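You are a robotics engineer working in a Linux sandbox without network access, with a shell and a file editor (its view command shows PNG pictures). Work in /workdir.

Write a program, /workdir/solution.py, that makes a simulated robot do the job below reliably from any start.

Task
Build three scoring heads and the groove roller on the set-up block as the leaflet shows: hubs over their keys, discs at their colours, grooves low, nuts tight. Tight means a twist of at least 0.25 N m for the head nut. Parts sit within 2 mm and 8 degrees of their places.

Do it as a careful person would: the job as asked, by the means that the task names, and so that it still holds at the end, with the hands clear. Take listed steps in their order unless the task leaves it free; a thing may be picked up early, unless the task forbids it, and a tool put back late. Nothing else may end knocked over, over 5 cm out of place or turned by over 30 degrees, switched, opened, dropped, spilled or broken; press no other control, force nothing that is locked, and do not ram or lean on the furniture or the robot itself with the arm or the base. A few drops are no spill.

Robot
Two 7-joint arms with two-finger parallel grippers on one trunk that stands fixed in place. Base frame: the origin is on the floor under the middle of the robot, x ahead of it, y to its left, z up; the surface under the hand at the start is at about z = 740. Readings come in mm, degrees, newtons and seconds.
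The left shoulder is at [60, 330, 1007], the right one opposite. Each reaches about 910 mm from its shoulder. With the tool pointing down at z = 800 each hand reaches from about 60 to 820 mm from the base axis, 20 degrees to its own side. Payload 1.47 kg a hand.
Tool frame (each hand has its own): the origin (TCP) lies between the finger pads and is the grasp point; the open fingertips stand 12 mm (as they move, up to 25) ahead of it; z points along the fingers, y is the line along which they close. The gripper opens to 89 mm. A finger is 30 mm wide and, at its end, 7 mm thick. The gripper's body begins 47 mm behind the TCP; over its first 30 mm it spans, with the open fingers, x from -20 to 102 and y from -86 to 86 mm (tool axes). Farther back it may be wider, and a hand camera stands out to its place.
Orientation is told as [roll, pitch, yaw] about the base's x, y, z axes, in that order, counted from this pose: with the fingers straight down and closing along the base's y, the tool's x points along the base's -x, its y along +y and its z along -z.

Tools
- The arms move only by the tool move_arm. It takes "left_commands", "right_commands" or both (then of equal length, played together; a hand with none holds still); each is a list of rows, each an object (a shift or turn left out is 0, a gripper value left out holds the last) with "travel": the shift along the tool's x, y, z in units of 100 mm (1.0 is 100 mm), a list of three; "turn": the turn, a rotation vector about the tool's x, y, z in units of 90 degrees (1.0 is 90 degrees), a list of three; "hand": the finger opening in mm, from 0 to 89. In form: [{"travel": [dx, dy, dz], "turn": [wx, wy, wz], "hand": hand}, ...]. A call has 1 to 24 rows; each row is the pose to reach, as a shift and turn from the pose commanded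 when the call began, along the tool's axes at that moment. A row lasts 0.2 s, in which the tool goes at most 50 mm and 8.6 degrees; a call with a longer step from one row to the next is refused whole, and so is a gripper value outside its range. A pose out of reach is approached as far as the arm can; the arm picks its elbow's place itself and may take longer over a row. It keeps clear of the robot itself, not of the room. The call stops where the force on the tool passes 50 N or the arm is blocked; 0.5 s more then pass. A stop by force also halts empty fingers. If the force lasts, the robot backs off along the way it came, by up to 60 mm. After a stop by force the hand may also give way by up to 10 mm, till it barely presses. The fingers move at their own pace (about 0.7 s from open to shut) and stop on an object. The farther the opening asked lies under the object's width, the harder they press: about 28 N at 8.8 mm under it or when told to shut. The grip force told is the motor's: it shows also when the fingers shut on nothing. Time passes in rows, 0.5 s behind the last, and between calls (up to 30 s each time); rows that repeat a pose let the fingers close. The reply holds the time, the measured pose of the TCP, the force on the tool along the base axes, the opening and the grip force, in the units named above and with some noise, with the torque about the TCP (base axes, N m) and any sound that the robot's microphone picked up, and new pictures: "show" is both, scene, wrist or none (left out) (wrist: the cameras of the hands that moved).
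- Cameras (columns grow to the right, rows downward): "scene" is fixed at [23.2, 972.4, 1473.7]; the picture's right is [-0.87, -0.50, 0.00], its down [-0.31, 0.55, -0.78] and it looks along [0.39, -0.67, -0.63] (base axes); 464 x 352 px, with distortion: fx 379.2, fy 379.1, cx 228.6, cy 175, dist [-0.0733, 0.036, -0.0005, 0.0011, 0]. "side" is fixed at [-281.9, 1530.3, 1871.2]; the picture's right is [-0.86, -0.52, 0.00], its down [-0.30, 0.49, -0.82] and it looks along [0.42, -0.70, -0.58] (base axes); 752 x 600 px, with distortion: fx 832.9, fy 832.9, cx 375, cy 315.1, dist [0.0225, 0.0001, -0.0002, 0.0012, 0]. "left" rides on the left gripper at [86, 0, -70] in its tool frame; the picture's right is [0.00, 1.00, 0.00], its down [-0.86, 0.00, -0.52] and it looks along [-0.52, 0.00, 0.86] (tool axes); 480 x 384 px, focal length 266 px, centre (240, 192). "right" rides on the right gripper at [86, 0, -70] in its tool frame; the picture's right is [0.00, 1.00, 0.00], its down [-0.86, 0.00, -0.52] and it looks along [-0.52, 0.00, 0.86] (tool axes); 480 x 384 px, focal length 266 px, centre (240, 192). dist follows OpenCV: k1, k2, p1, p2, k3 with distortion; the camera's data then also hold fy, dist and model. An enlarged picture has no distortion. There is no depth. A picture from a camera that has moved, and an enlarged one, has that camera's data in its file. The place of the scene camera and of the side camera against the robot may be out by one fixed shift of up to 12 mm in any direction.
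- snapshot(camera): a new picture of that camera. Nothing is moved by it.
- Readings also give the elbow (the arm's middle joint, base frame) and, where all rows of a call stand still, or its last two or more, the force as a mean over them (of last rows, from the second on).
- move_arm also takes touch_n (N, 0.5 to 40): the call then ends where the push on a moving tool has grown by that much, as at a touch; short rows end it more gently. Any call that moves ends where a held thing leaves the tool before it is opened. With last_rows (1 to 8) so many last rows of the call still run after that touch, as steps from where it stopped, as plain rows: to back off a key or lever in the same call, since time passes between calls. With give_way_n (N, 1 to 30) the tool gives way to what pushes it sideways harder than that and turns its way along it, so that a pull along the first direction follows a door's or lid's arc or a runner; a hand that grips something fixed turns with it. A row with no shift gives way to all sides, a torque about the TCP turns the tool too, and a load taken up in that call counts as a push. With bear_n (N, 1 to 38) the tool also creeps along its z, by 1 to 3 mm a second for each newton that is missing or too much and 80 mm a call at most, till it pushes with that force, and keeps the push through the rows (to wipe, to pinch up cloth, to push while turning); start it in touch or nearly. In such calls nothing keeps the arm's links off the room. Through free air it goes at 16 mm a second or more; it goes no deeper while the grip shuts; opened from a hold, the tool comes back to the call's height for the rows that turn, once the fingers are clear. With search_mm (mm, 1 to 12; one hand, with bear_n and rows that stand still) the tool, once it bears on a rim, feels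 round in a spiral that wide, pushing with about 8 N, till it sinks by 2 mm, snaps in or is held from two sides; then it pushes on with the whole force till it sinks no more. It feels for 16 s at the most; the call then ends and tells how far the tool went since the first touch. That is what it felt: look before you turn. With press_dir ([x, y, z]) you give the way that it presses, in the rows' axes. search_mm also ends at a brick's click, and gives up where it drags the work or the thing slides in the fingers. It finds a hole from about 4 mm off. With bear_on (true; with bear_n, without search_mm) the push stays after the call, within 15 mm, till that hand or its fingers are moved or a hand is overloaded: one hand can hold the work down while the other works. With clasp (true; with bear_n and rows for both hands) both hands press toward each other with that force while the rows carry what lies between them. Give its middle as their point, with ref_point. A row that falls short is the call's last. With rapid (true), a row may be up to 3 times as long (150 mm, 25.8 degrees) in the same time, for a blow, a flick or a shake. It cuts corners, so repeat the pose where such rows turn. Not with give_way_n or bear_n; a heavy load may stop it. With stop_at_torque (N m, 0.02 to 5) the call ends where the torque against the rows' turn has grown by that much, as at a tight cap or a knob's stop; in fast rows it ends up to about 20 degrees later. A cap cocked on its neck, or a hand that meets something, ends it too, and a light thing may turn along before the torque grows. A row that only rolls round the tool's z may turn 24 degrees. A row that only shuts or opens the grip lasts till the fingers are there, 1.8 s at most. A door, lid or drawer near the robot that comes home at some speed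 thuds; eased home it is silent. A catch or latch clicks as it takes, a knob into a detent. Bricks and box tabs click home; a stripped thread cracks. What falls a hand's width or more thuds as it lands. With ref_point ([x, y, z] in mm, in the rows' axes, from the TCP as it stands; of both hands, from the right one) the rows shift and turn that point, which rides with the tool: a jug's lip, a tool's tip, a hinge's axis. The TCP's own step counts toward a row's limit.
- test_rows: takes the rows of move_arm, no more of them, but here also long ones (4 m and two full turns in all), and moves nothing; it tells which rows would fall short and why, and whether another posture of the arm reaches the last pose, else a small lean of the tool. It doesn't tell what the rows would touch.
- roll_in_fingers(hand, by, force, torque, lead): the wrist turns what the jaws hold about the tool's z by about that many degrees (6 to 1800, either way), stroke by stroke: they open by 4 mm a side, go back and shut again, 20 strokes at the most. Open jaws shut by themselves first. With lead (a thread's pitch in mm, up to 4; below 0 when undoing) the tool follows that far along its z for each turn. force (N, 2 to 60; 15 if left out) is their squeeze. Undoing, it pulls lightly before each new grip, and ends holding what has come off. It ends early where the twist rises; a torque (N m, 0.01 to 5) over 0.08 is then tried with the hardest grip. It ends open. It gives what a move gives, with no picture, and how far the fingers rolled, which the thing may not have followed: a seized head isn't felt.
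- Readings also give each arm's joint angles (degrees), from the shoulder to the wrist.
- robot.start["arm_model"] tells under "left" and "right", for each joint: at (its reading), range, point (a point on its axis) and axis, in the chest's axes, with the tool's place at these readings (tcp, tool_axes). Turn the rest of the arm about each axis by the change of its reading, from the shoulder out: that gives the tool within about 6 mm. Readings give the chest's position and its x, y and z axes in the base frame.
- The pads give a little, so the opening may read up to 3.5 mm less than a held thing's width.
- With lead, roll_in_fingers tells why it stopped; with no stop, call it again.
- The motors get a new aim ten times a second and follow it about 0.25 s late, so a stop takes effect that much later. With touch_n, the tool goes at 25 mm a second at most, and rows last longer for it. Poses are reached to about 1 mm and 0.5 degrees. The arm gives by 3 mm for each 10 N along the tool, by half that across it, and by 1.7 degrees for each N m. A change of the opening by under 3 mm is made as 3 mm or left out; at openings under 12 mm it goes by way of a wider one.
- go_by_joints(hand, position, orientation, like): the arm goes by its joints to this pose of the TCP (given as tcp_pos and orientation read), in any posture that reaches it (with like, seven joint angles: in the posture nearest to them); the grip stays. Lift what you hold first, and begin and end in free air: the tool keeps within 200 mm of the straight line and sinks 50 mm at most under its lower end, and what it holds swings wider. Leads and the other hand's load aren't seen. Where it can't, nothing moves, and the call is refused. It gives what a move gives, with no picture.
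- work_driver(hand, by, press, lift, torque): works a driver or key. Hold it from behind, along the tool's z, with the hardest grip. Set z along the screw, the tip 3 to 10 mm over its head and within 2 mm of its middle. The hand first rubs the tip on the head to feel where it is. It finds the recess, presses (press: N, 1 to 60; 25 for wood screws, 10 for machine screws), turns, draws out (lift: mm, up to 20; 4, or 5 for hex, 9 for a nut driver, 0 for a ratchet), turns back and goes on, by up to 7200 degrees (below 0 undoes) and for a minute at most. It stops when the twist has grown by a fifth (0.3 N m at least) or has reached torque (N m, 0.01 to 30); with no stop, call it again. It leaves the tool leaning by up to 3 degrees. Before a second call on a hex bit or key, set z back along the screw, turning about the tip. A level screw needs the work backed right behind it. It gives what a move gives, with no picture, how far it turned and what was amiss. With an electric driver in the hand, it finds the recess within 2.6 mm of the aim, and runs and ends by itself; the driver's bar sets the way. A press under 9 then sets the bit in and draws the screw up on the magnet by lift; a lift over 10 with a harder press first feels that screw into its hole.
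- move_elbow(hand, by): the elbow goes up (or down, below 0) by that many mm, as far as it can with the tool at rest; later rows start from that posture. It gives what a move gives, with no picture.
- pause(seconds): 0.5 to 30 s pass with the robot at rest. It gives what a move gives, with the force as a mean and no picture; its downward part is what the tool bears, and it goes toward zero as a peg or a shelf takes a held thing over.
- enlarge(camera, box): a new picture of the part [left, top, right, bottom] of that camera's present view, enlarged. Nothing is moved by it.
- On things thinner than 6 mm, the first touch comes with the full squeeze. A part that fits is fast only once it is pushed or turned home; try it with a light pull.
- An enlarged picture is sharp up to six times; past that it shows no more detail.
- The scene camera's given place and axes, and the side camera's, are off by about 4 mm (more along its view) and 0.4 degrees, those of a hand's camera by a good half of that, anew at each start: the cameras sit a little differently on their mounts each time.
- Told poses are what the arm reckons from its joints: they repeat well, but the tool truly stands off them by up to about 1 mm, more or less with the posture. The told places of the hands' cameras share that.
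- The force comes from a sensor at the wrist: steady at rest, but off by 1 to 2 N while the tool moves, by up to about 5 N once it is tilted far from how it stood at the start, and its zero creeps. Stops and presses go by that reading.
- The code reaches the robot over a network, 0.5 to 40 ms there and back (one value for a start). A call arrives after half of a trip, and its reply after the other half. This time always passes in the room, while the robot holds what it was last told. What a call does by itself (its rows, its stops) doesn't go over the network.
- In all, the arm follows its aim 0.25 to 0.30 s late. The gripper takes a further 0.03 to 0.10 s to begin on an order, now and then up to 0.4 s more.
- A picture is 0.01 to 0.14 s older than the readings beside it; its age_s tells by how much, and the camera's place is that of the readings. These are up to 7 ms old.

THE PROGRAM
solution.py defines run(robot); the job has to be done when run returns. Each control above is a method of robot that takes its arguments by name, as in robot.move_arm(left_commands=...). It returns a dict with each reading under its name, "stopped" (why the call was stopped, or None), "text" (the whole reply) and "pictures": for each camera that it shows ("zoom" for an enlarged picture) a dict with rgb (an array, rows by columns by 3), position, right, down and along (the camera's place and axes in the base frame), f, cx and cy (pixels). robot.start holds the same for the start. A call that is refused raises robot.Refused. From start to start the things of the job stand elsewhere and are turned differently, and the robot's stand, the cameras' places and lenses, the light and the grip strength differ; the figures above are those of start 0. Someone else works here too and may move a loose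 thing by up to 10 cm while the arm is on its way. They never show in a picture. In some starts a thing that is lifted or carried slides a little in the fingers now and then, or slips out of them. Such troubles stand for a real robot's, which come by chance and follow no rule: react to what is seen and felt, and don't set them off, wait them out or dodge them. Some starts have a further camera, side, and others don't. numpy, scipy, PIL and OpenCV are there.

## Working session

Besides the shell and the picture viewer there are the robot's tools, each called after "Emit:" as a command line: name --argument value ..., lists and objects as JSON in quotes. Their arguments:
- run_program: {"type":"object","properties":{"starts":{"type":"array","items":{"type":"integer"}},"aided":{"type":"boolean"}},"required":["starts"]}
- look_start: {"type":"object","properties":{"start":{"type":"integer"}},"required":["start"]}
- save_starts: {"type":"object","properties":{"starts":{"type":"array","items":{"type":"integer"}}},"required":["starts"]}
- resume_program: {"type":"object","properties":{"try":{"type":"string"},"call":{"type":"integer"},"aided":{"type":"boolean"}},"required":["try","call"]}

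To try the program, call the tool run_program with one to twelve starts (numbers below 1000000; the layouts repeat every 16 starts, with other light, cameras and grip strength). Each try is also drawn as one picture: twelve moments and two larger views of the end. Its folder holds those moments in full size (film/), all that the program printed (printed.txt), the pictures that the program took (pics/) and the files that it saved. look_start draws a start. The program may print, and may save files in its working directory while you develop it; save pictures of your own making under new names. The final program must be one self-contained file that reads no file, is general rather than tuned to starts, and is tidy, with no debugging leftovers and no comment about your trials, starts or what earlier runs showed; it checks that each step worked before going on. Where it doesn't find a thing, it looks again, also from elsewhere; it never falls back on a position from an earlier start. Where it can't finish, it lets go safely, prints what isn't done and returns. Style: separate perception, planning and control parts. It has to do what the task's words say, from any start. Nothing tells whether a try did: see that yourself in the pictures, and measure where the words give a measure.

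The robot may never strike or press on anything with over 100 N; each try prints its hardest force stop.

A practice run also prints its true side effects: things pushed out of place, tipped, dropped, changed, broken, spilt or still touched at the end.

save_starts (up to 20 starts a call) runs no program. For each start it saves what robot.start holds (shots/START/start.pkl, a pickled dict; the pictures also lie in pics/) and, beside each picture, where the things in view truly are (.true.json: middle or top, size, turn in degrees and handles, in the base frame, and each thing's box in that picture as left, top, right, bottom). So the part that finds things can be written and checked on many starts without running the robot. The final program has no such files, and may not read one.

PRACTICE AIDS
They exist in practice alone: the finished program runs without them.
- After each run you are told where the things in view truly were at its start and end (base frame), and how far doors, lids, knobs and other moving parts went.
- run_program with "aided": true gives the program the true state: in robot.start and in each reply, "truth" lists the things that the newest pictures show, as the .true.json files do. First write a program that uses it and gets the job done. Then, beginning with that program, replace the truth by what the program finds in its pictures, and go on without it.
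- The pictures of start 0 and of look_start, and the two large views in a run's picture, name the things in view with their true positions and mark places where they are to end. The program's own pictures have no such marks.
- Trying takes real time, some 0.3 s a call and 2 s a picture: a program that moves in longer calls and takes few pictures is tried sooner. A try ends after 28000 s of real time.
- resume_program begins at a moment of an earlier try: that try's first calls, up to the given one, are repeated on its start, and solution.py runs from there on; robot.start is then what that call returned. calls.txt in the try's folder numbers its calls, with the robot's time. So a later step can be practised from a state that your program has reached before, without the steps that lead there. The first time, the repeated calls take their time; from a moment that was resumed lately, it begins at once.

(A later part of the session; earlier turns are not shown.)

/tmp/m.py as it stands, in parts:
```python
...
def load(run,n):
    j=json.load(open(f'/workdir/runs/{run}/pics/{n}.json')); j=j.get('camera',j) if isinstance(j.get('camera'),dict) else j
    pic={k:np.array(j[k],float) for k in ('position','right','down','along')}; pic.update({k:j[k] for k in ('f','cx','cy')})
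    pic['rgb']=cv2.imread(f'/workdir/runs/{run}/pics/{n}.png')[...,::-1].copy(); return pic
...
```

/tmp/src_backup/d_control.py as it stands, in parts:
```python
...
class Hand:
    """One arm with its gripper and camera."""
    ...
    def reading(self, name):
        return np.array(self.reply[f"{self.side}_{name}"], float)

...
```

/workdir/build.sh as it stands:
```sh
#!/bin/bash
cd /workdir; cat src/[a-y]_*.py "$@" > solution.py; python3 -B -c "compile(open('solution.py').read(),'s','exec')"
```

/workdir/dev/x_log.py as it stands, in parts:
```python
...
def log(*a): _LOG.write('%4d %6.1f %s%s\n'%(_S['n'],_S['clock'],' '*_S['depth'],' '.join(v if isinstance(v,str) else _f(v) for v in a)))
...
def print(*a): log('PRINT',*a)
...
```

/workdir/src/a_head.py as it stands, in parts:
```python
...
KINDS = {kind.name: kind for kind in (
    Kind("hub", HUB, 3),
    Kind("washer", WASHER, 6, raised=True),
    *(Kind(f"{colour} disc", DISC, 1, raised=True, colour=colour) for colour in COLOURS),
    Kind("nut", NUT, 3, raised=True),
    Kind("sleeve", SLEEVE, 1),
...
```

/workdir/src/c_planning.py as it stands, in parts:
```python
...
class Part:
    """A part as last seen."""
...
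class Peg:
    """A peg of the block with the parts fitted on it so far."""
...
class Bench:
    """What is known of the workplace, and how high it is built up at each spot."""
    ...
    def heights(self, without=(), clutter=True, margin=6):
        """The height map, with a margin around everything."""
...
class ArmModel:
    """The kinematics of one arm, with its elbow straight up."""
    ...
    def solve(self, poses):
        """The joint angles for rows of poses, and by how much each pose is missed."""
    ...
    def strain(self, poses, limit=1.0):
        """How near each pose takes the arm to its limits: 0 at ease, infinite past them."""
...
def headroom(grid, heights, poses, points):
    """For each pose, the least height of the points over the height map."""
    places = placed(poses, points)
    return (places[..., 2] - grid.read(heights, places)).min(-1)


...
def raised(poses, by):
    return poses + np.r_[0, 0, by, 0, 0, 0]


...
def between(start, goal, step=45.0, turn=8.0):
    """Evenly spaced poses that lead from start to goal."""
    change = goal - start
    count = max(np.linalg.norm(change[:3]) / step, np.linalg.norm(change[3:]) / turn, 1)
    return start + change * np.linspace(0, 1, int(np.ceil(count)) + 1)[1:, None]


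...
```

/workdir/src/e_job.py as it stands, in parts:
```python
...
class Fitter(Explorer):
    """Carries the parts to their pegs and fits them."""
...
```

View /workdir/runs/031_start301/film.png

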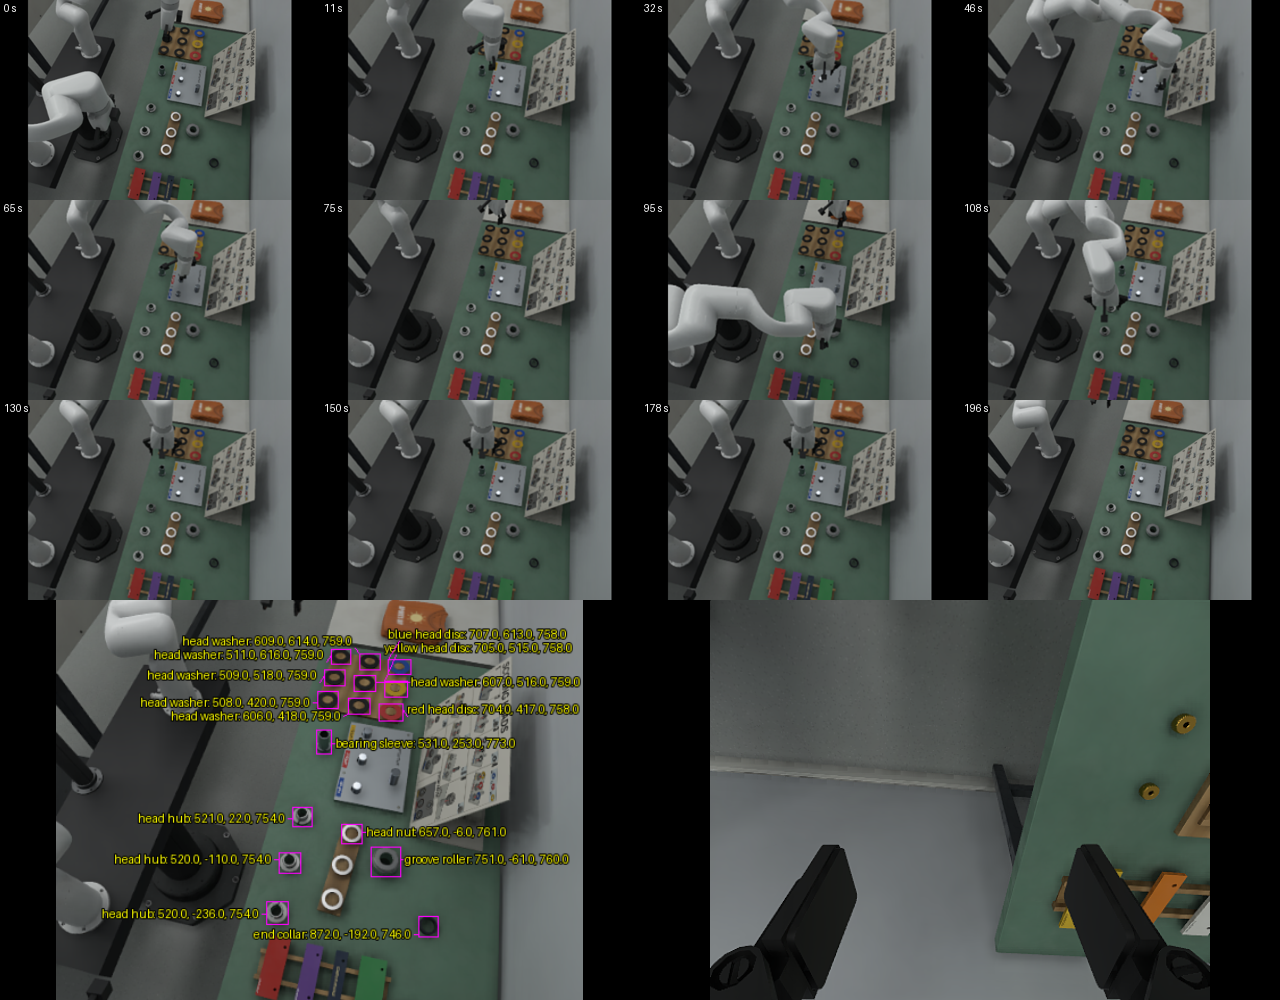

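```bash
cd /workdir && cp solution.py dev/final_031.py && sed -n 60,137p runs/031_start301/calls.txt | tr '\n' ';'; echo; tail -50 runs/031_start311/calls.txt | tr '\n' ';'; echo; ls runs/031_start301/pics | grep png | tail -12; ls runs/031_start311/pics | grep png | tail -12
```

```text
60 71.3 s enlarge;61 72.5 s move_elbow;62 75.4 s move_arm;63 75.4 s snapshot;64 76.7 s enlarge;65 77.0 s enlarge;66 77.2 s enlarge;67 77.5 s enlarge;68 77.8 s enlarge;69 78.1 s enlarge;70 78.4 s enlarge;71 79.6 s move_elbow;72 81.7 s move_arm;73 81.7 s snapshot;74 84.1 s move_elbow;75 88.2 s move_arm;76 88.2 s snapshot;77 89.0 s enlarge;78 89.2 s enlarge;79 89.5 s enlarge;80 89.8 s enlarge;81 90.0 s enlarge;82 92.5 s move_arm;83 92.5 s snapshot;84 95.3 s move_arm;85 95.3 s snapshot;86 99.9 s move_arm;87 100.9 s move_elbow;88 103.9 s move_arm;89 103.9 s snapshot;90 105.0 s move_elbow;91 107.8 s move_arm;92 109.2 s move_elbow;93 112.1 s move_arm;94 112.1 s snapshot;95 113.9 s move_elbow;96 116.7 s move_arm;97 118.0 s move_elbow;98 120.9 s move_arm;99 120.9 s snapshot;100 122.8 s move_elbow;101 125.5 s move_arm;102 126.8 s move_elbow;103 129.7 s move_arm;104 129.7 s snapshot;105 131.5 s move_elbow;106 135.0 s move_arm;107 136.3 s move_elbow;108 140.1 s move_arm;109 140.1 s snapshot;110 142.5 s move_elbow;111 145.3 s move_arm;112 146.6 s move_elbow;113 149.6 s move_arm;114 149.6 s snapshot;115 151.4 s move_elbow;116 154.9 s move_arm;117 156.2 s move_elbow;118 160.0 s move_arm;119 160.0 s snapshot;120 161.8 s move_elbow;121 164.6 s move_arm;122 166.0 s move_elbow;123 168.9 s move_arm;124 168.9 s snapshot;125 170.7 s move_elbow;126 173.5 s move_arm;127 174.9 s move_elbow;128 177.8 s move_arm;129 177.8 s snapshot;130 179.6 s move_elbow;131 182.4 s move_arm;132 183.7 s move_elbow;133 186.6 s move_arm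;134 186.7 s snapshot;135 188.4 s move_elbow;136 191.2 s move_arm;137 195.8 s move_arm;
571 1241.3 s move_arm;572 1242.6 s move_elbow;573 1247.5 s move_arm;574 1249.1 s move_arm;575 1249.1 s enlarge;576 1249.2 s snapshot;577 1250.4 s move_arm;578 1253.6 s move_arm;579 1253.6 s enlarge;580 1255.0 s move_arm;581 1256.1 s move_arm;582 1261.0 s move_arm;583 1263.6 s move_arm;584 1263.6 s enlarge;585 1266.2 s move_arm;586 1268.0 s move_arm;587 1269.3 s move_arm;588 1270.9 s move_arm;589 1270.9 s enlarge;590 1276.2 s move_arm;591 1277.7 s move_arm;592 1282.7 s move_arm;593 1282.7 s enlarge;594 1282.8 s snapshot;595 1284.0 s move_arm;596 1287.2 s move_arm;597 1287.2 s enlarge;598 1288.7 s move_arm;599 1289.9 s move_arm;600 1295.6 s move_arm;601 1300.2 s move_arm;602 1300.9 s move_arm;603 1300.9 s enlarge;604 1303.4 s move_arm;605 1308.8 s move_arm;606 1313.5 s move_arm;607 1314.9 s move_arm;608 1316.5 s move_arm;609 1316.5 s enlarge;610 1322.1 s move_arm;611 1323.5 s move_elbow;612 1325.7 s move_elbow;613 1327.8 s move_elbow;614 1329.9 s move_elbow;615 1332.1 s move_elbow;616 1334.3 s move_elbow;617 1336.5 s move_elbow;618 1338.7 s move_elbow;619 1340.8 s move_elbow;620 1342.9 s move_elbow;
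097_right.png
100_right.png
105_left.png
111_left.png
118_left.png
124_left.png
130_left.png
136_left.png
142_left.png
148_left.png
154_left.png
159_left.png
623_zoom.png
630_zoom.png
635_zoom.png
636_right.png
639_zoom.png
644_zoom.png
649_zoom.png
653_zoom.png
654_left.png
657_zoom.png
664_zoom.png
670_zoom.png
```

```bash
cd /workdir && cat > dev/x_reach.py <<'EOF'

# ---- development: record moves and failed routes ----
_MOVES=[]
def _dump(bench):
    return dict(z=bench.z,middle=bench.middle,front=bench.front,bare=bench.bare.copy(),bosses=bench.bosses,
        pegs={n:(p.top,p.length,[(q.kind.name,q.top) for q in p.fitted]) for n,p in bench.pegs.items()},
        parts=[(q.kind.name,q.top,q.axis,q.keyway,q.on_boss) for q in bench.parts])
_mv=Hand.move
def _move(self,corners,*a,**k):
    p0,j0=self.pose,self.reading('joint angles')
    try: return _mv(self,corners,*a,**k)
    except Setback as e:
        log('MOVEFAIL',self.side,'from',p0,'j',j0,'to',np.atleast_2d(corners)[-1],'got',self.pose,'j',self.reading('joint angles'),'model',self.arm.solve(np.atleast_2d(corners)[-1:])[0][0]); raise
    finally:
        _MOVES.append(dict(call=_S['n'],side=self.side,p0=p0,j0=j0,corners=np.atleast_2d(corners),p1=self.pose,j1=self.reading('joint angles'),text=self.reply['text'],held=bool(self.hold)))
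Hand.move=_move
_pr=plan_route; _FAILS=[]
def plan_route(arm,bench,start,goal,*a):
    try: return _pr(arm,bench,start,goal,*a)
    except Setback:
        log('ROUTEFAIL',str(arm.sign),start,goal); _FAILS.append(dict(sign=arm.sign,bench=_dump(bench),start=start,goal=goal,args=a)); raise
Fitter.ATTEMPTS=6
_run2=run
def run(robot):
    try: _run2(robot)
    finally: pickle.dump(dict(moves=_MOVES,fails=_FAILS,start={k:v for k,v in robot.start.items() if k in('arm_model','chest position','chest axes')}),open('moves.pkl','wb'))
EOF
./build.sh dev/x_log.py dev/x_reach.py
```

```text
(no output)
```

Emit:
run_program --starts '[301,311]' --aided true

```text
start 301: the program ran to its end; ended at 154 s after 115 calls; force stops 0; side effects: none; picture: runs/032_start301/film.png
truly, at the start (base frame, mm): head hub middle [521.0, 22.0, 754.0], turned -11.0 degrees; head washer middle [511.0, 616.0, 759.0], turned -91.0 degrees; yellow head disc middle [705.0, 515.0, 758.0], turned -91.0 degrees; head washer middle [509.0, 518.0, 759.0], turned -91.0 degrees; head hub middle [520.0, -110.0, 754.0], turned -157.0 degrees; head washer middle [508.0, 420.0, 759.0], turned -91.0 degrees; red head disc middle [704.0, 417.0, 758.0], turned -21.0 degrees; head washer middle [609.0, 614.0, 759.0], turned -91.0 degrees; head hub middle [520.0, -236.0, 754.0], turned -178.0 degrees; head washer middle [607.0, 516.0, 759.0], turned -91.0 degrees; blue head disc middle [707.0, 613.0, 758.0], turned 49.0 degrees; head washer middle [606.0, 418.0, 759.0], turned -91.0 degrees; bearing sleeve middle [531.0, 253.0, 773.0], turned 39.0 degrees; groove roller middle [751.0, -61.0, 760.0], turned -28.0 degrees; end collar middle [872.0, -192.0, 746.0], turned -63.0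 degrees; head nut middle [657.0, -6.0, 761.0], turned -95.0 degrees
truly, at the end (base frame, mm): head hub middle [521.0, 22.0, 754.0], turned -11.0 degrees; head washer middle [511.0, 616.0, 759.0], turned -91.0 degrees; yellow head disc middle [705.0, 515.0, 758.0], turned -91.0 degrees; head washer middle [509.0, 518.0, 759.0], turned -91.0 degrees; head hub middle [520.0, -110.0, 754.0], turned -157.0 degrees; head washer middle [508.0, 420.0, 759.0], turned -91.0 degrees; red head disc middle [704.0, 417.0, 758.0], turned -21.0 degrees; head washer middle [609.0, 614.0, 759.0], turned -91.0 degrees; head hub middle [520.0, -236.0, 754.0], turned -178.0 degrees; head washer middle [607.0, 516.0, 759.0], turned -91.0 degrees; blue head disc middle [707.0, 613.0, 758.0], turned 49.0 degrees; head washer middle [606.0, 418.0, 759.0], turned -91.0 degrees; bearing sleeve middle [531.0, 253.0, 773.0], turned 39.0 degrees; groove roller middle [751.0, -61.0, 760.0], turned -28.0 degrees; end collar middle [872.0, -192.0, 746.0], turned -63.0 degrees; head nut middle [657.0, -6.0, 761.0], turned -95.0 degrees

start 311: the program ran to its end; ended at 1290 s after 581 calls; force stops 0; side effects: none; picture: runs/032_start311/film.png
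truly, at the start (base frame, mm): head hub middle [461.0, -114.0, 754.0], turned 137.0 degrees; head washer middle [524.0, 475.0, 759.0], turned -95.0 degrees; yellow head disc middle [710.0, 359.0, 758.0], turned -95.0 degrees; head washer middle [515.0, 377.0, 759.0], turned -95.0 degrees; head hub middle [464.0, -202.0, 754.0], turned -143.0 degrees; head washer middle [506.0, 280.0, 759.0], turned -95.0 degrees; red head disc middle [701.0, 261.0, 758.0], turned -25.0 degrees; head washer middle [622.0, 465.0, 759.0], turned -95.0 degrees; head hub middle [489.0, -336.0, 754.0], turned -145.0 degrees; head washer middle [612.0, 368.0, 759.0], turned -95.0 degrees; blue head disc middle [719.0, 456.0, 758.0], turned 45.0 degrees; head washer middle [603.0, 270.0, 759.0], turned -95.0 degrees; bearing sleeve middle [489.0, 12.0, 773.0], turned 137.0 degrees; groove roller middle [699.0, -197.0, 760.0], turned 74.0 degrees; end collar middle [893.0, -242.0, 746.0], turned 68.0 degrees; head nut middle [607.0, -156.0, 761.0], turned -90.0 degrees
truly, at the end (base frame, mm): head hub middle [597.0, 164.0, 768.0], turned -92.0 degrees; head washer middle [597.0, -24.0, 771.0], turned -150.0 degrees; yellow head disc middle [597.0, 163.0, 768.0], turned -119.0 degrees; head washer middle [597.0, 163.0, 771.0], turned -123.0 degrees; head hub middle [597.0, 70.0, 768.0], turned -92.0 degrees; head washer middle [597.0, 70.0, 765.0], turned -118.0 degrees; red head disc middle [597.0, 70.0, 768.0], turned -49.0 degrees; head washer middle [597.0, 70.0, 771.0], turned -139.0 degrees; head hub middle [597.0, -24.0, 768.0], turned -92.0 degrees; head washer middle [597.0, -24.0, 765.0], turned -138.0 degrees; blue head disc middle [597.0, -24.0, 768.0], turned -3.0 degrees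; head washer middle [597.0, 163.0, 765.0], turned -110.0 degrees; bearing sleeve middle [691.0, 23.0, 787.0], turned 138.0 degrees; groove roller middle [691.0, 23.0, 787.0], turned 70.0 degrees; end collar middle [893.0, -242.0, 746.0], turned 68.0 degrees; head nut middle [597.0, 164.0, 777.0], turned -100.0 degrees
```

```bash
cd /workdir && cp dev/final_031.py solution.py; grep -n -A22 ">fit  hub yellow" runs/032_start301/log.txt | cut -c1-420; echo; grep -n -A14 ">fit  collar" runs/032_start311/log.txt | cut -c1-330; python3 - <<'EOF'
import pickle,numpy as np
np.set_printoptions(precision=1,suppress=True,linewidth=200)
d=pickle.load(open('runs/032_start301/moves.pkl','rb'))
print(d['start']['arm_model']['left']['range'])
for m in d['moves'][-4:-1]:
    print(m['call'],m['side'],m['p0'],m['j0']); print(m['corners']); print(m['p1'],m['j1']); print([l for l in m['text'].split('\n') if not l.startswith(('left_','right_','chest'))])
EOF
```

```text
75:  83   93.3 >fit  hub yellow-peg
76-  83   93.3  plan_carry  hub[521.3 21.2 767.8] key-101 ([647.2 313.0 781.8]) (0, -8, -15, 8) yellow-peg = carry c0.9 hub[521.3 21.2 767.8] key-101 hold[0.0 0.0 9.8] ax[0.000 0.000 -1.000] yaw101 -> [647.2 313.0 781.8] yaw23 
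77-  83   93.3  >pick  left carry c0.9 hub[521.3 21.2 767.8] key-101 hold[0.0 0.0 9.8] ax[0.000 0.000 -1.000] yaw101 -> [647.2 313.0 781.8] yaw23
78-  85   98.8     ~move_elbow  left hand out of reach, approached as far as the arm can: row 1
79-  87  101.8   check_others  left (sleeve[530.8 252.1 805.8], hub[517.5 -108.8 767.8] key113) = (hub[517.5 -108.8 767.8] key113) 
80-  88  102.9     ~move_elbow  left hand out of reach, approached as far as the arm can: row 1
81-  89  105.6     ~move_arm  left hand out of reach, approached as far as the arm can: row 9 (row 9: joint 1 at its end (1 is at the shoulder); short by 12.0 mm and 0.0 degrees)
82-  89  105.6   MOVEFAIL left from [539.1 207.6 984.0 -0.3 -0.1 100.5] j [147.8 -5.8 -131.6 109.6 -4.9 66.4 -61.5] to [526.4 -153.4 945.0 0.0 0.0 101.2] got [528.9 -69.7 954.9 0.3 0.4 100.9] j [175.3 -63.5 -91.9 74.5 -63.6 94.9 -8.5] model [46.0 45.1 0.0 55.2 0.0 79.7 -32.8]
83-  89  105.6   !pick  Setback('the left hand did not arrive (out of reach)')
84-  89  105.6  PRINT Hub for the yellow peg: the left hand did not arrive (out of reach)
85-  89  105.6  >recover  left
86-  89  105.6  >recover  right
87-  89  105.6  plan_carry  hub[521.3 21.2 767.8] key-101 ([647.2 313.0 781.8]) (0, -8, -15, 8) yellow-peg = carry c0.9 hub[521.3 21.2 767.8] key-101 hold[0.0 0.0 9.8] ax[0.000 0.000 -1.000] yaw101 -> [647.2 313.0 781.8] yaw23 
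88-  89  105.6  >pick  left carry c0.9 hub[521.3 21.2 767.8] key-101 hold[0.0 0.0 9.8] ax[0.000 0.000 -1.000] yaw101 -> [647.2 313.0 781.8] yaw23
89-  90  107.0     ~move_elbow  left hand out of reach, approached as far as the arm can: row 1
90-  92  109.9   check_others  left (sleeve[530.8 252.1 805.8], hub[517.5 -108.8 767.8] key113) = (hub[517.5 -108.8 767.8] key113) 
91-  93  111.8     ~move_elbow  left hand out of reach, approached as far as the arm can: row 1
92-  94  114.6     ~move_arm  left hand out of reach, approached as far as the arm can: row 9 (row 9: joint 1 at its end (1 is at the shoulder); short by 12.0 mm and 0.0 degrees)
93-  94  114.6   MOVEFAIL left from [538.3 207.0 983.2 -0.1 0.0 100.9] j [127.8 -11.0 -109.0 109.4 -11.3 67.3 -56.2] to [526.4 -153.4 945.0 0.0 0.0 101.2] got [528.7 -69.4 953.7 0.1 0.2 101.1] j [175.3 -64.2 -91.2 74.5 -64.6 95.5 -8.0] model [46.0 45.1 0.0 55.2 0.0 79.7 -32.8]
94-  94  114.6   !pick  Setback('the left hand did not arrive (out of reach)')
95-  94  114.6  PRINT Hub for the yellow peg: the left hand did not arrive (out of reach)
96-  94  114.6  >recover  left
97-  94  114.6  >recover  right

643: 579 1282.9 >fit  collar tall-peg
644- 579 1282.9  plan_carry  collar[889.1 -242.0 752.6] ([691.4 22.6 819.3]) (0, -8, -15, 8) tall-peg = None 
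645- 579 1282.9  >bring_nearer  collar[889.1 -242.0 752.6] tall-peg
646- 579 1282.9   plan_carry  collar[889.1 -242.0 752.6] ([535.0 -108.0 752.6], [523.0 -153.0 752.6], [502.0 -72.0 752.6], [499.0 -27.0 752.6]) (0, -8, -15, 8) = carry c4.8 collar[889.1 -242.0 752.6] hold[-6.3 0.0 16.7] ax[0.500 0.000 -0.866] yaw-174 -> [535.0 -108.0 752.6] yaw-205 
647- 579 1282.9   plan_carry  collar[889.1 -242.0 752.6] ([535.0 -108.0 752.6], [523.0 -153.0 752.6], [502.0 -72.0 752.6], [499.0 -27.0 752.6]) (0, -8, -15, 8) = None 
648- 579 1282.9   >pick  right carry c4.8 collar[889.1 -242.0 752.6] hold[-6.3 0.0 16.7] ax[0.500 0.000 -0.866] yaw-174 -> [535.0 -108.0 752.6] yaw-205
649- 581 1290.1      ~move_elbow  right hand out of reach, approached as far as the arm can: row 1
650- 581 1290.1    ROUTEFAIL -1 [337.3 -561.0 960.4 -0.1 0.2 -84.8] [886.2 -242.3 802.7 0.0 30.0 -173.9]
651- 581 1290.1    !pick  Setback('no way there')
652- 581 1290.1   !bring_nearer  Setback('no way there')
653- 581 1290.1  PRINT Collar for the tall peg: no way there
654- 581 1290.1  >recover  left
655- 581 1290.1  >recover  right
656- 581 1290.1  plan_carry  collar[889.1 -242.0 752.6] ([691.4 22.6 819.3]) (0, -8, -15, 8) tall-peg = None 
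657- 581 1290.1  >bring_nearer  collar[889.1 -242.0 752.6] tall-peg
[[-175.0, 175.0], [-116.0, 118.0], [-175.0, 175.0], [-3.0, 181.0], [-175.0, 175.0], [-95.0, 178.0], [-175.0, 175.0]]
109 left [538.7 207.8 982.    0.1  -0.1 100.6] [ 124.9  -13.8 -104.9  109.1  -14.4   68.   -54.3]
[[ 538.7  207.8  982.     0.1   -0.1  100.6]
 [ 532.5   27.2  963.5    0.1   -0.1  100.9]
 [ 526.4 -153.4  945.     0.     0.   101.2]
 [ 526.4 -153.4  945.     0.     0.   101.2]]
[529.4 -69.3 954.7  -0.2   0.3 101.4] [175.2 -63.8 -91.5  74.8 -64.4  95.1  -7.8]
['clock: 141.2', 'left hand out of reach, approached as far as the arm can: row 9 (row 9: joint 1 at its end (1 is at the shoulder); short by 12.0 mm and 0.0 degrees)', "left joints allow a turn about the tool's z of: [160.0, -180.0]"]
111 left [529.5 -68.9 955.   -0.2   0.2 101.4] [175.2 -62.5 -93.   74.9 -62.8  94.1  -8.2]
[[529.5 -68.9 955.   -0.2   0.2 101.4]
 [534.3  69.3 969.   -0.1   0.1 101. ]
 [539.1 207.4 983.    0.    0.  100.6]
 [539.1 207.4 983.    0.    0.  100.6]]
[540.1 207.2 982.8  -0.2   0.  100.6] [125.6 -62.9 -74.9 104.3 -60.1  96.4 -24.1]
['clock: 145.5', "left joints allow a turn about the tool's z of: [150.0, -230.0]"]
114 left [540.3 207.2 982.4   0.   -0.1 100.1] [ 125.5  -14.2 -105.2  108.8  -14.9   68.1  -54.4]
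[[ 540.3  207.2  982.4    0.    -0.1  100.1]
 [ 533.3   26.9  963.7    0.    -0.1  100.6]
 [ 526.4 -153.4  945.     0.     0.   101.2]
 [ 526.4 -153.4  945.     0.     0.   101.2]]
[530.1 -67.9 955.1   0.2   0.1 101.1] [175.6 -59.3 -97.3  74.7 -58.3  91.7 -10.1]
['clock: 149.9', 'left hand out of reach, approached as far as the arm can: row 9 (row 9: joint 1 at its end (1 is at the shoulder); short by 15.0 mm and 0.0 degrees)', "left joints allow a turn about the tool's z of: [160.0, -180.0]"]
```

```bash
cd /workdir && cat > /tmp/q.py <<'EOF'
import pickle,sys,numpy as np
sys.path.insert(0,'/workdir/dev'); sys.dont_write_bytecode=True
from final_031 import *
np.set_printoptions(precision=1,suppress=True,linewidth=200)
d=pickle.load(open('runs/032_start301/moves.pkl','rb'))
arms={s:ArmModel(d['start'],s) for s in('left','right')}
for m in d['moves'][:28]:
    print(m['call'],m['side'],m['p1'],'j0',m['j0'][:3],'j1',m['j1'][:3],'model',arms[m['side']].solve(m['p1'][None])[0][0][:3])
d=pickle.load(open('runs/032_start311/moves.pkl','rb'))
J=np.array([m['j1'] for m in d['moves']]); print('311 j3 range',J[:,2].min(),J[:,2].max(),(np.abs(J[:,2])>60).sum(),len(J))
for m in d['moves']:
    if abs(m['j1'][2])>60 or abs(m['j0'][2])>60: print(m['call'],m['side'],m['held'],m['p1'],'j0',m['j0'][:3],'j1',m['j1'][:3])
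def bench_of(b):
    B=Bench(); B.z,B.middle,B.front,B.bare,B.bosses=b['z'],b['middle'],b['front'],b['bare'],b['bosses']
    B.pegs={n:Peg(n,t,l,[Part(KINDS[k],q) for k,q in f]) for n,(t,l,f) in b['pegs'].items()}
    B.parts=[Part(KINDS[k],t,a,kw,ob) for k,t,a,kw,ob in b['parts']]; return B
f=d['fails'][0]; B=bench_of(f['bench']); arm=ArmModel(d['start'],'right')
pts,cl,low=f['args']; H=np.maximum(B.heights(),low)
print(f['start'],f['goal'],cl,low,'headroom at goal',headroom(B.grid,H,f['goal'][None],pts))
for dz in range(0,200,20):
    p=raised(f['goal'],dz)[None]; print(dz,arm.solve(p)[0][0],arm.solve(p)[1],arm.strain(p,1.4))
path=between(f['start'],f['goal'],30,4)
for p in path: print(p,'floor %.0f'%(p[2]-headroom(B.grid,H,p[None],pts)[0]+cl))
im=cv2.applyColorMap(np.uint8(np.clip((B.heights()-740)*0.9,0,255)),cv2.COLORMAP_JET); cv2.imwrite('/tmp/a.png',cv2.resize(im[::-1,::-1],None,fx=2,fy=2,interpolation=0))
EOF
python3 /tmp/q.py
```

```text
1 right [ 335.3 -561.3  959.7    0.1   -0.1  -85. ] j0 [ 80.6 -30.1 -49.7] j1 [ 30.9 -45.7 -58.2] model [-40.  -20.9   0. ]
3 left [535.1 210.  961.    0.1   0.3   8.5] j0 [105.5 -14.  -94.8] j1 [ 122.   -18.1 -101. ] model [14.2  4.4  0. ]
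6 left [580.9 197.4 944.3   0.   -0.4  19.1] j0 [ 126.1  -13.3 -107.1] j1 [ 141.1  -25.6 -117.6] model [14.4 13.6  0. ]
10 left [706.  241.7 943.2   0.3  -0.3 199.4] j0 [ 165.3  -15.9 -147.7] j1 [ 162.8  -46.3 -136.2] model [ 7.6 39.   0. ]
13 left [641.9 226.  851.5   0.2   0.3 279.5] j0 [ 174.4  -40.8 -158.2] j1 [ 156.6  -37.5 -137.9] model [10.2 29.8  0. ]
16 left [650.2 221.2 851.3   0.1  -0.1 189.3] j0 [ 173.6  -31.5 -159.9] j1 [ 150.8  -44.8 -127.1] model [10.4 31.6  0. ]
19 left [644.1 213.  851.4  -0.1   0.   99.4] j0 [ 166.2  -35.4 -149.7] j1 [ 148.4  -46.5 -122.5] model [11.3 30.7  0. ]
22 left [645.6 307.2 851.4   0.1  -0.2 103.2] j0 [ 170.5  -33.5 -154.4] j1 [ 151.5  -35.  -142.3] model [ 2.3 29.   0. ]
25 left [643.3 119.2 852.5   0.1   0.3  95.7] j0 [ 156.2  -33.1 -148.4] j1 [ 165.9  -45.7 -132.7] model [19.8 35.4  0. ]
28 left [731.4 160.7 887.   -0.2   0.   61.8] j0 [ 172.7  -41.2 -143.5] j1 [ 174.   -60.5 -132.6] model [14.1 52.5  0. ]
31 left [740.9 172.8 862.6   0.2  -0.1  12. ] j0 [ 174.   -60.6 -132.5] j1 [ 172.2  -65.9 -126. ] model [13.1 55.9  0. ]
34 left [636.  123.4 850.9   0.2  -0.2  20.5] j0 [ 174.8  -62.9 -135.4] j1 [ 163.4  -45.4 -130.2] model [19.8 33.9  0. ]
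37 left [638.  310.9 850.7  -0.2   0.1  23.4] j0 [ 171.5  -40.  -142.8] j1 [ 142.8  -37.7 -132. ] model [ 1.8 27.6  0. ]
40 left [637.4 217.1 852.1  -0.2   0.2  19.5] j0 [ 153.8  -32.  -146.7] j1 [ 155.6  -37.8 -135.8] model [11.  29.4  0. ]
43 left [646.9 218.5 822.7   0.3   0.   19.5] j0 [ 169.6  -32.  -154.2] j1 [ 166.6  -37.5 -150.2] model [10.8 33.5  0. ]
45 left [647.1 219.5 818.9   0.3   0.   19.5] j0 [ 156.6  -44.7 -136.7] j1 [ 155.8  -43.4 -135.4] model [10.7 33.9  0. ]
47 left [538.5 208.9 960.4   0.1  -0.3   8.5] j0 [ 166.5  -37.9 -150.1] j1 [ 140.8   -8.3 -124. ] model [14.3  4.7  0. ]
61 left [554.6 485.8 959.6  -0.2   0.3  39.7] j0 [ 140.8   -8.2 -124. ] j1 [ 124.   -12.8 -138.2] model [-17.6   9.7   0. ]
70 left [662.4 488.4 960.7   0.4   0.   37.1] j0 [ 124.   -12.8 -138.2] j1 [ 140.3  -36.3 -142.7] model [-14.6  31.3   0. ]
73 right [538.1 -38.4 961.7   0.    0.2  -2.2] j0 [-19.  -22.3 -19.2] j1 [20.3 18.1 12.9] model [31.3 17.7  0. ]
80 right [ 539.7 -201.2  960.6   -0.1   -0.1   -7.5] j0 [20.3 18.1 12.9] j1 [8.5 5.5 6.8] model [15.1  5.5  0. ]
82 right [ 710.8 -147.8  945.8    0.   -10.1   -1.9] j0 [8.5 5.5 6.8] j1 [11.6 35.2  7.3] model [16.6 35.   0. ]
84 right [ 336.5 -562.2  958.9    0.2    0.1  -85. ] j0 [11.6 35.2  7.3] j1 [-18.3 -21.9 -20. ] model [-40.1 -20.5   0. ]
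86 left [539.  207.4 984.   -0.3  -0.1 100.5] j0 [ 146.2  -33.9 -152.2] j1 [ 147.8   -5.8 -131.6] model [14.4  3.9  0. ]
89 left [528.9 -69.7 954.9   0.3   0.4 100.9] j0 [ 147.8   -5.8 -131.6] j1 [175.3 -63.5 -91.9] model [40.3 29.5  0. ]
91 left [538.2 206.7 983.5  -0.2   0.  100.9] j0 [175.2 -63.4 -92. ] j1 [126.1 -64.8 -73.7] model [14.5  3.8  0. ]
94 left [528.7 -69.4 953.7   0.1   0.2 101.1] j0 [ 127.8  -11.  -109. ] j1 [175.3 -64.2 -91.2] model [40.4 29.5  0. ]
96 left [539.1 207.7 983.2  -0.3   0.  100.5] j0 [175.4 -62.5 -93.1] j1 [125.5 -63.4 -74.5] model [14.4  3.9  0. ]
311 j3 range -60.0 53.0 0 210
[ 337.3 -561.   960.4   -0.1    0.2  -84.8] [ 886.2 -242.3  802.7    0.    30.  -173.9] 15 805.887336091896 headroom at goal [-134.]
0 [ 6.1 73.5  0.  39.4  0.  37.2 -0. ] [0.] [0.4]
20 [ 6.1 71.3  0.  40.1  0.  38.6 -0. ] [0.] [0.3]
40 [ 6.1 69.5  0.  40.   0.  40.4 -0. ] [0.] [0.3]
60 [ 6.1 68.2  0.  39.2  0.  42.6 -0. ] [0.] [0.4]
80 [ 6.1 67.4  0.  37.5  0.  45.2 -0. ] [0.] [0.5]
100 [ 6.1 67.2  0.  34.5  0.  48.3 -0. ] [0.] [0.8]
120 [ 6.1 68.4  0.  30.   0.  52.6 -0. ] [11.4] [inf]
140 [ 6.1 70.2  0.  30.   0.  57.3 -0. ] [37.5] [inf]
160 [ 6.1 56.6  0.  45.4  0.  50.5 -0. ] [186.5] [inf]
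180 [ 6.1 72.8  0.  30.   0.  66.  -0. ] [61.1] [inf]
[ 360.2 -547.7  953.8   -0.1    1.4  -88.5] floor 837
[ 383.  -534.4  947.3   -0.1    2.7  -92.2] floor 838
[ 405.9 -521.2  940.7   -0.1    3.9  -95.9] floor 838
[ 428.8 -507.9  934.1   -0.1    5.2  -99.7] floor 838
[ 451.7 -494.6  927.5   -0.1    6.4 -103.4] floor 838
[ 474.5 -481.3  921.    -0.1    7.7 -107.1] floor 839
[ 497.4 -468.   914.4   -0.1    8.9 -110.8] floor 839
[ 520.3 -454.8  907.8   -0.1   10.1 -114.5] floor 839
[ 543.1 -441.5  901.3   -0.1   11.4 -118.2] floor 839
[ 566.  -428.2  894.7   -0.1   12.6 -121.9] floor 840
[ 588.9 -414.9  888.1   -0.1   13.9 -125.7] floor 840
[ 611.7 -401.6  881.6   -0.1   15.1 -129.4] floor 840
[ 634.6 -388.4  875.    -0.    16.3 -133.1] floor 840
[ 657.5 -375.1  868.4   -0.    17.6 -136.8] floor 841
[ 680.4 -361.8  861.8   -0.    18.8 -140.5] floor 841
[ 703.2 -348.5  855.3   -0.    20.1 -144.2] floor 841
[ 726.1 -335.2  848.7   -0.    21.3 -147.9] floor 841
[ 749.  -322.   842.1   -0.    22.6 -151.6] floor 841
[ 771.8 -308.7  835.6   -0.    23.8 -155.4] floor 841
[ 794.7 -295.4  829.    -0.    25.  -159.1] floor 841
[ 817.6 -282.1  822.4   -0.    26.3 -162.8] floor 842
[ 840.5 -268.8  815.8   -0.    27.5 -166.5] floor 842
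[ 863.3 -255.6  809.3   -0.    28.8 -170.2] floor 842
[ 886.2 -242.3  802.7    0.    30.  -173.9] floor 952
```

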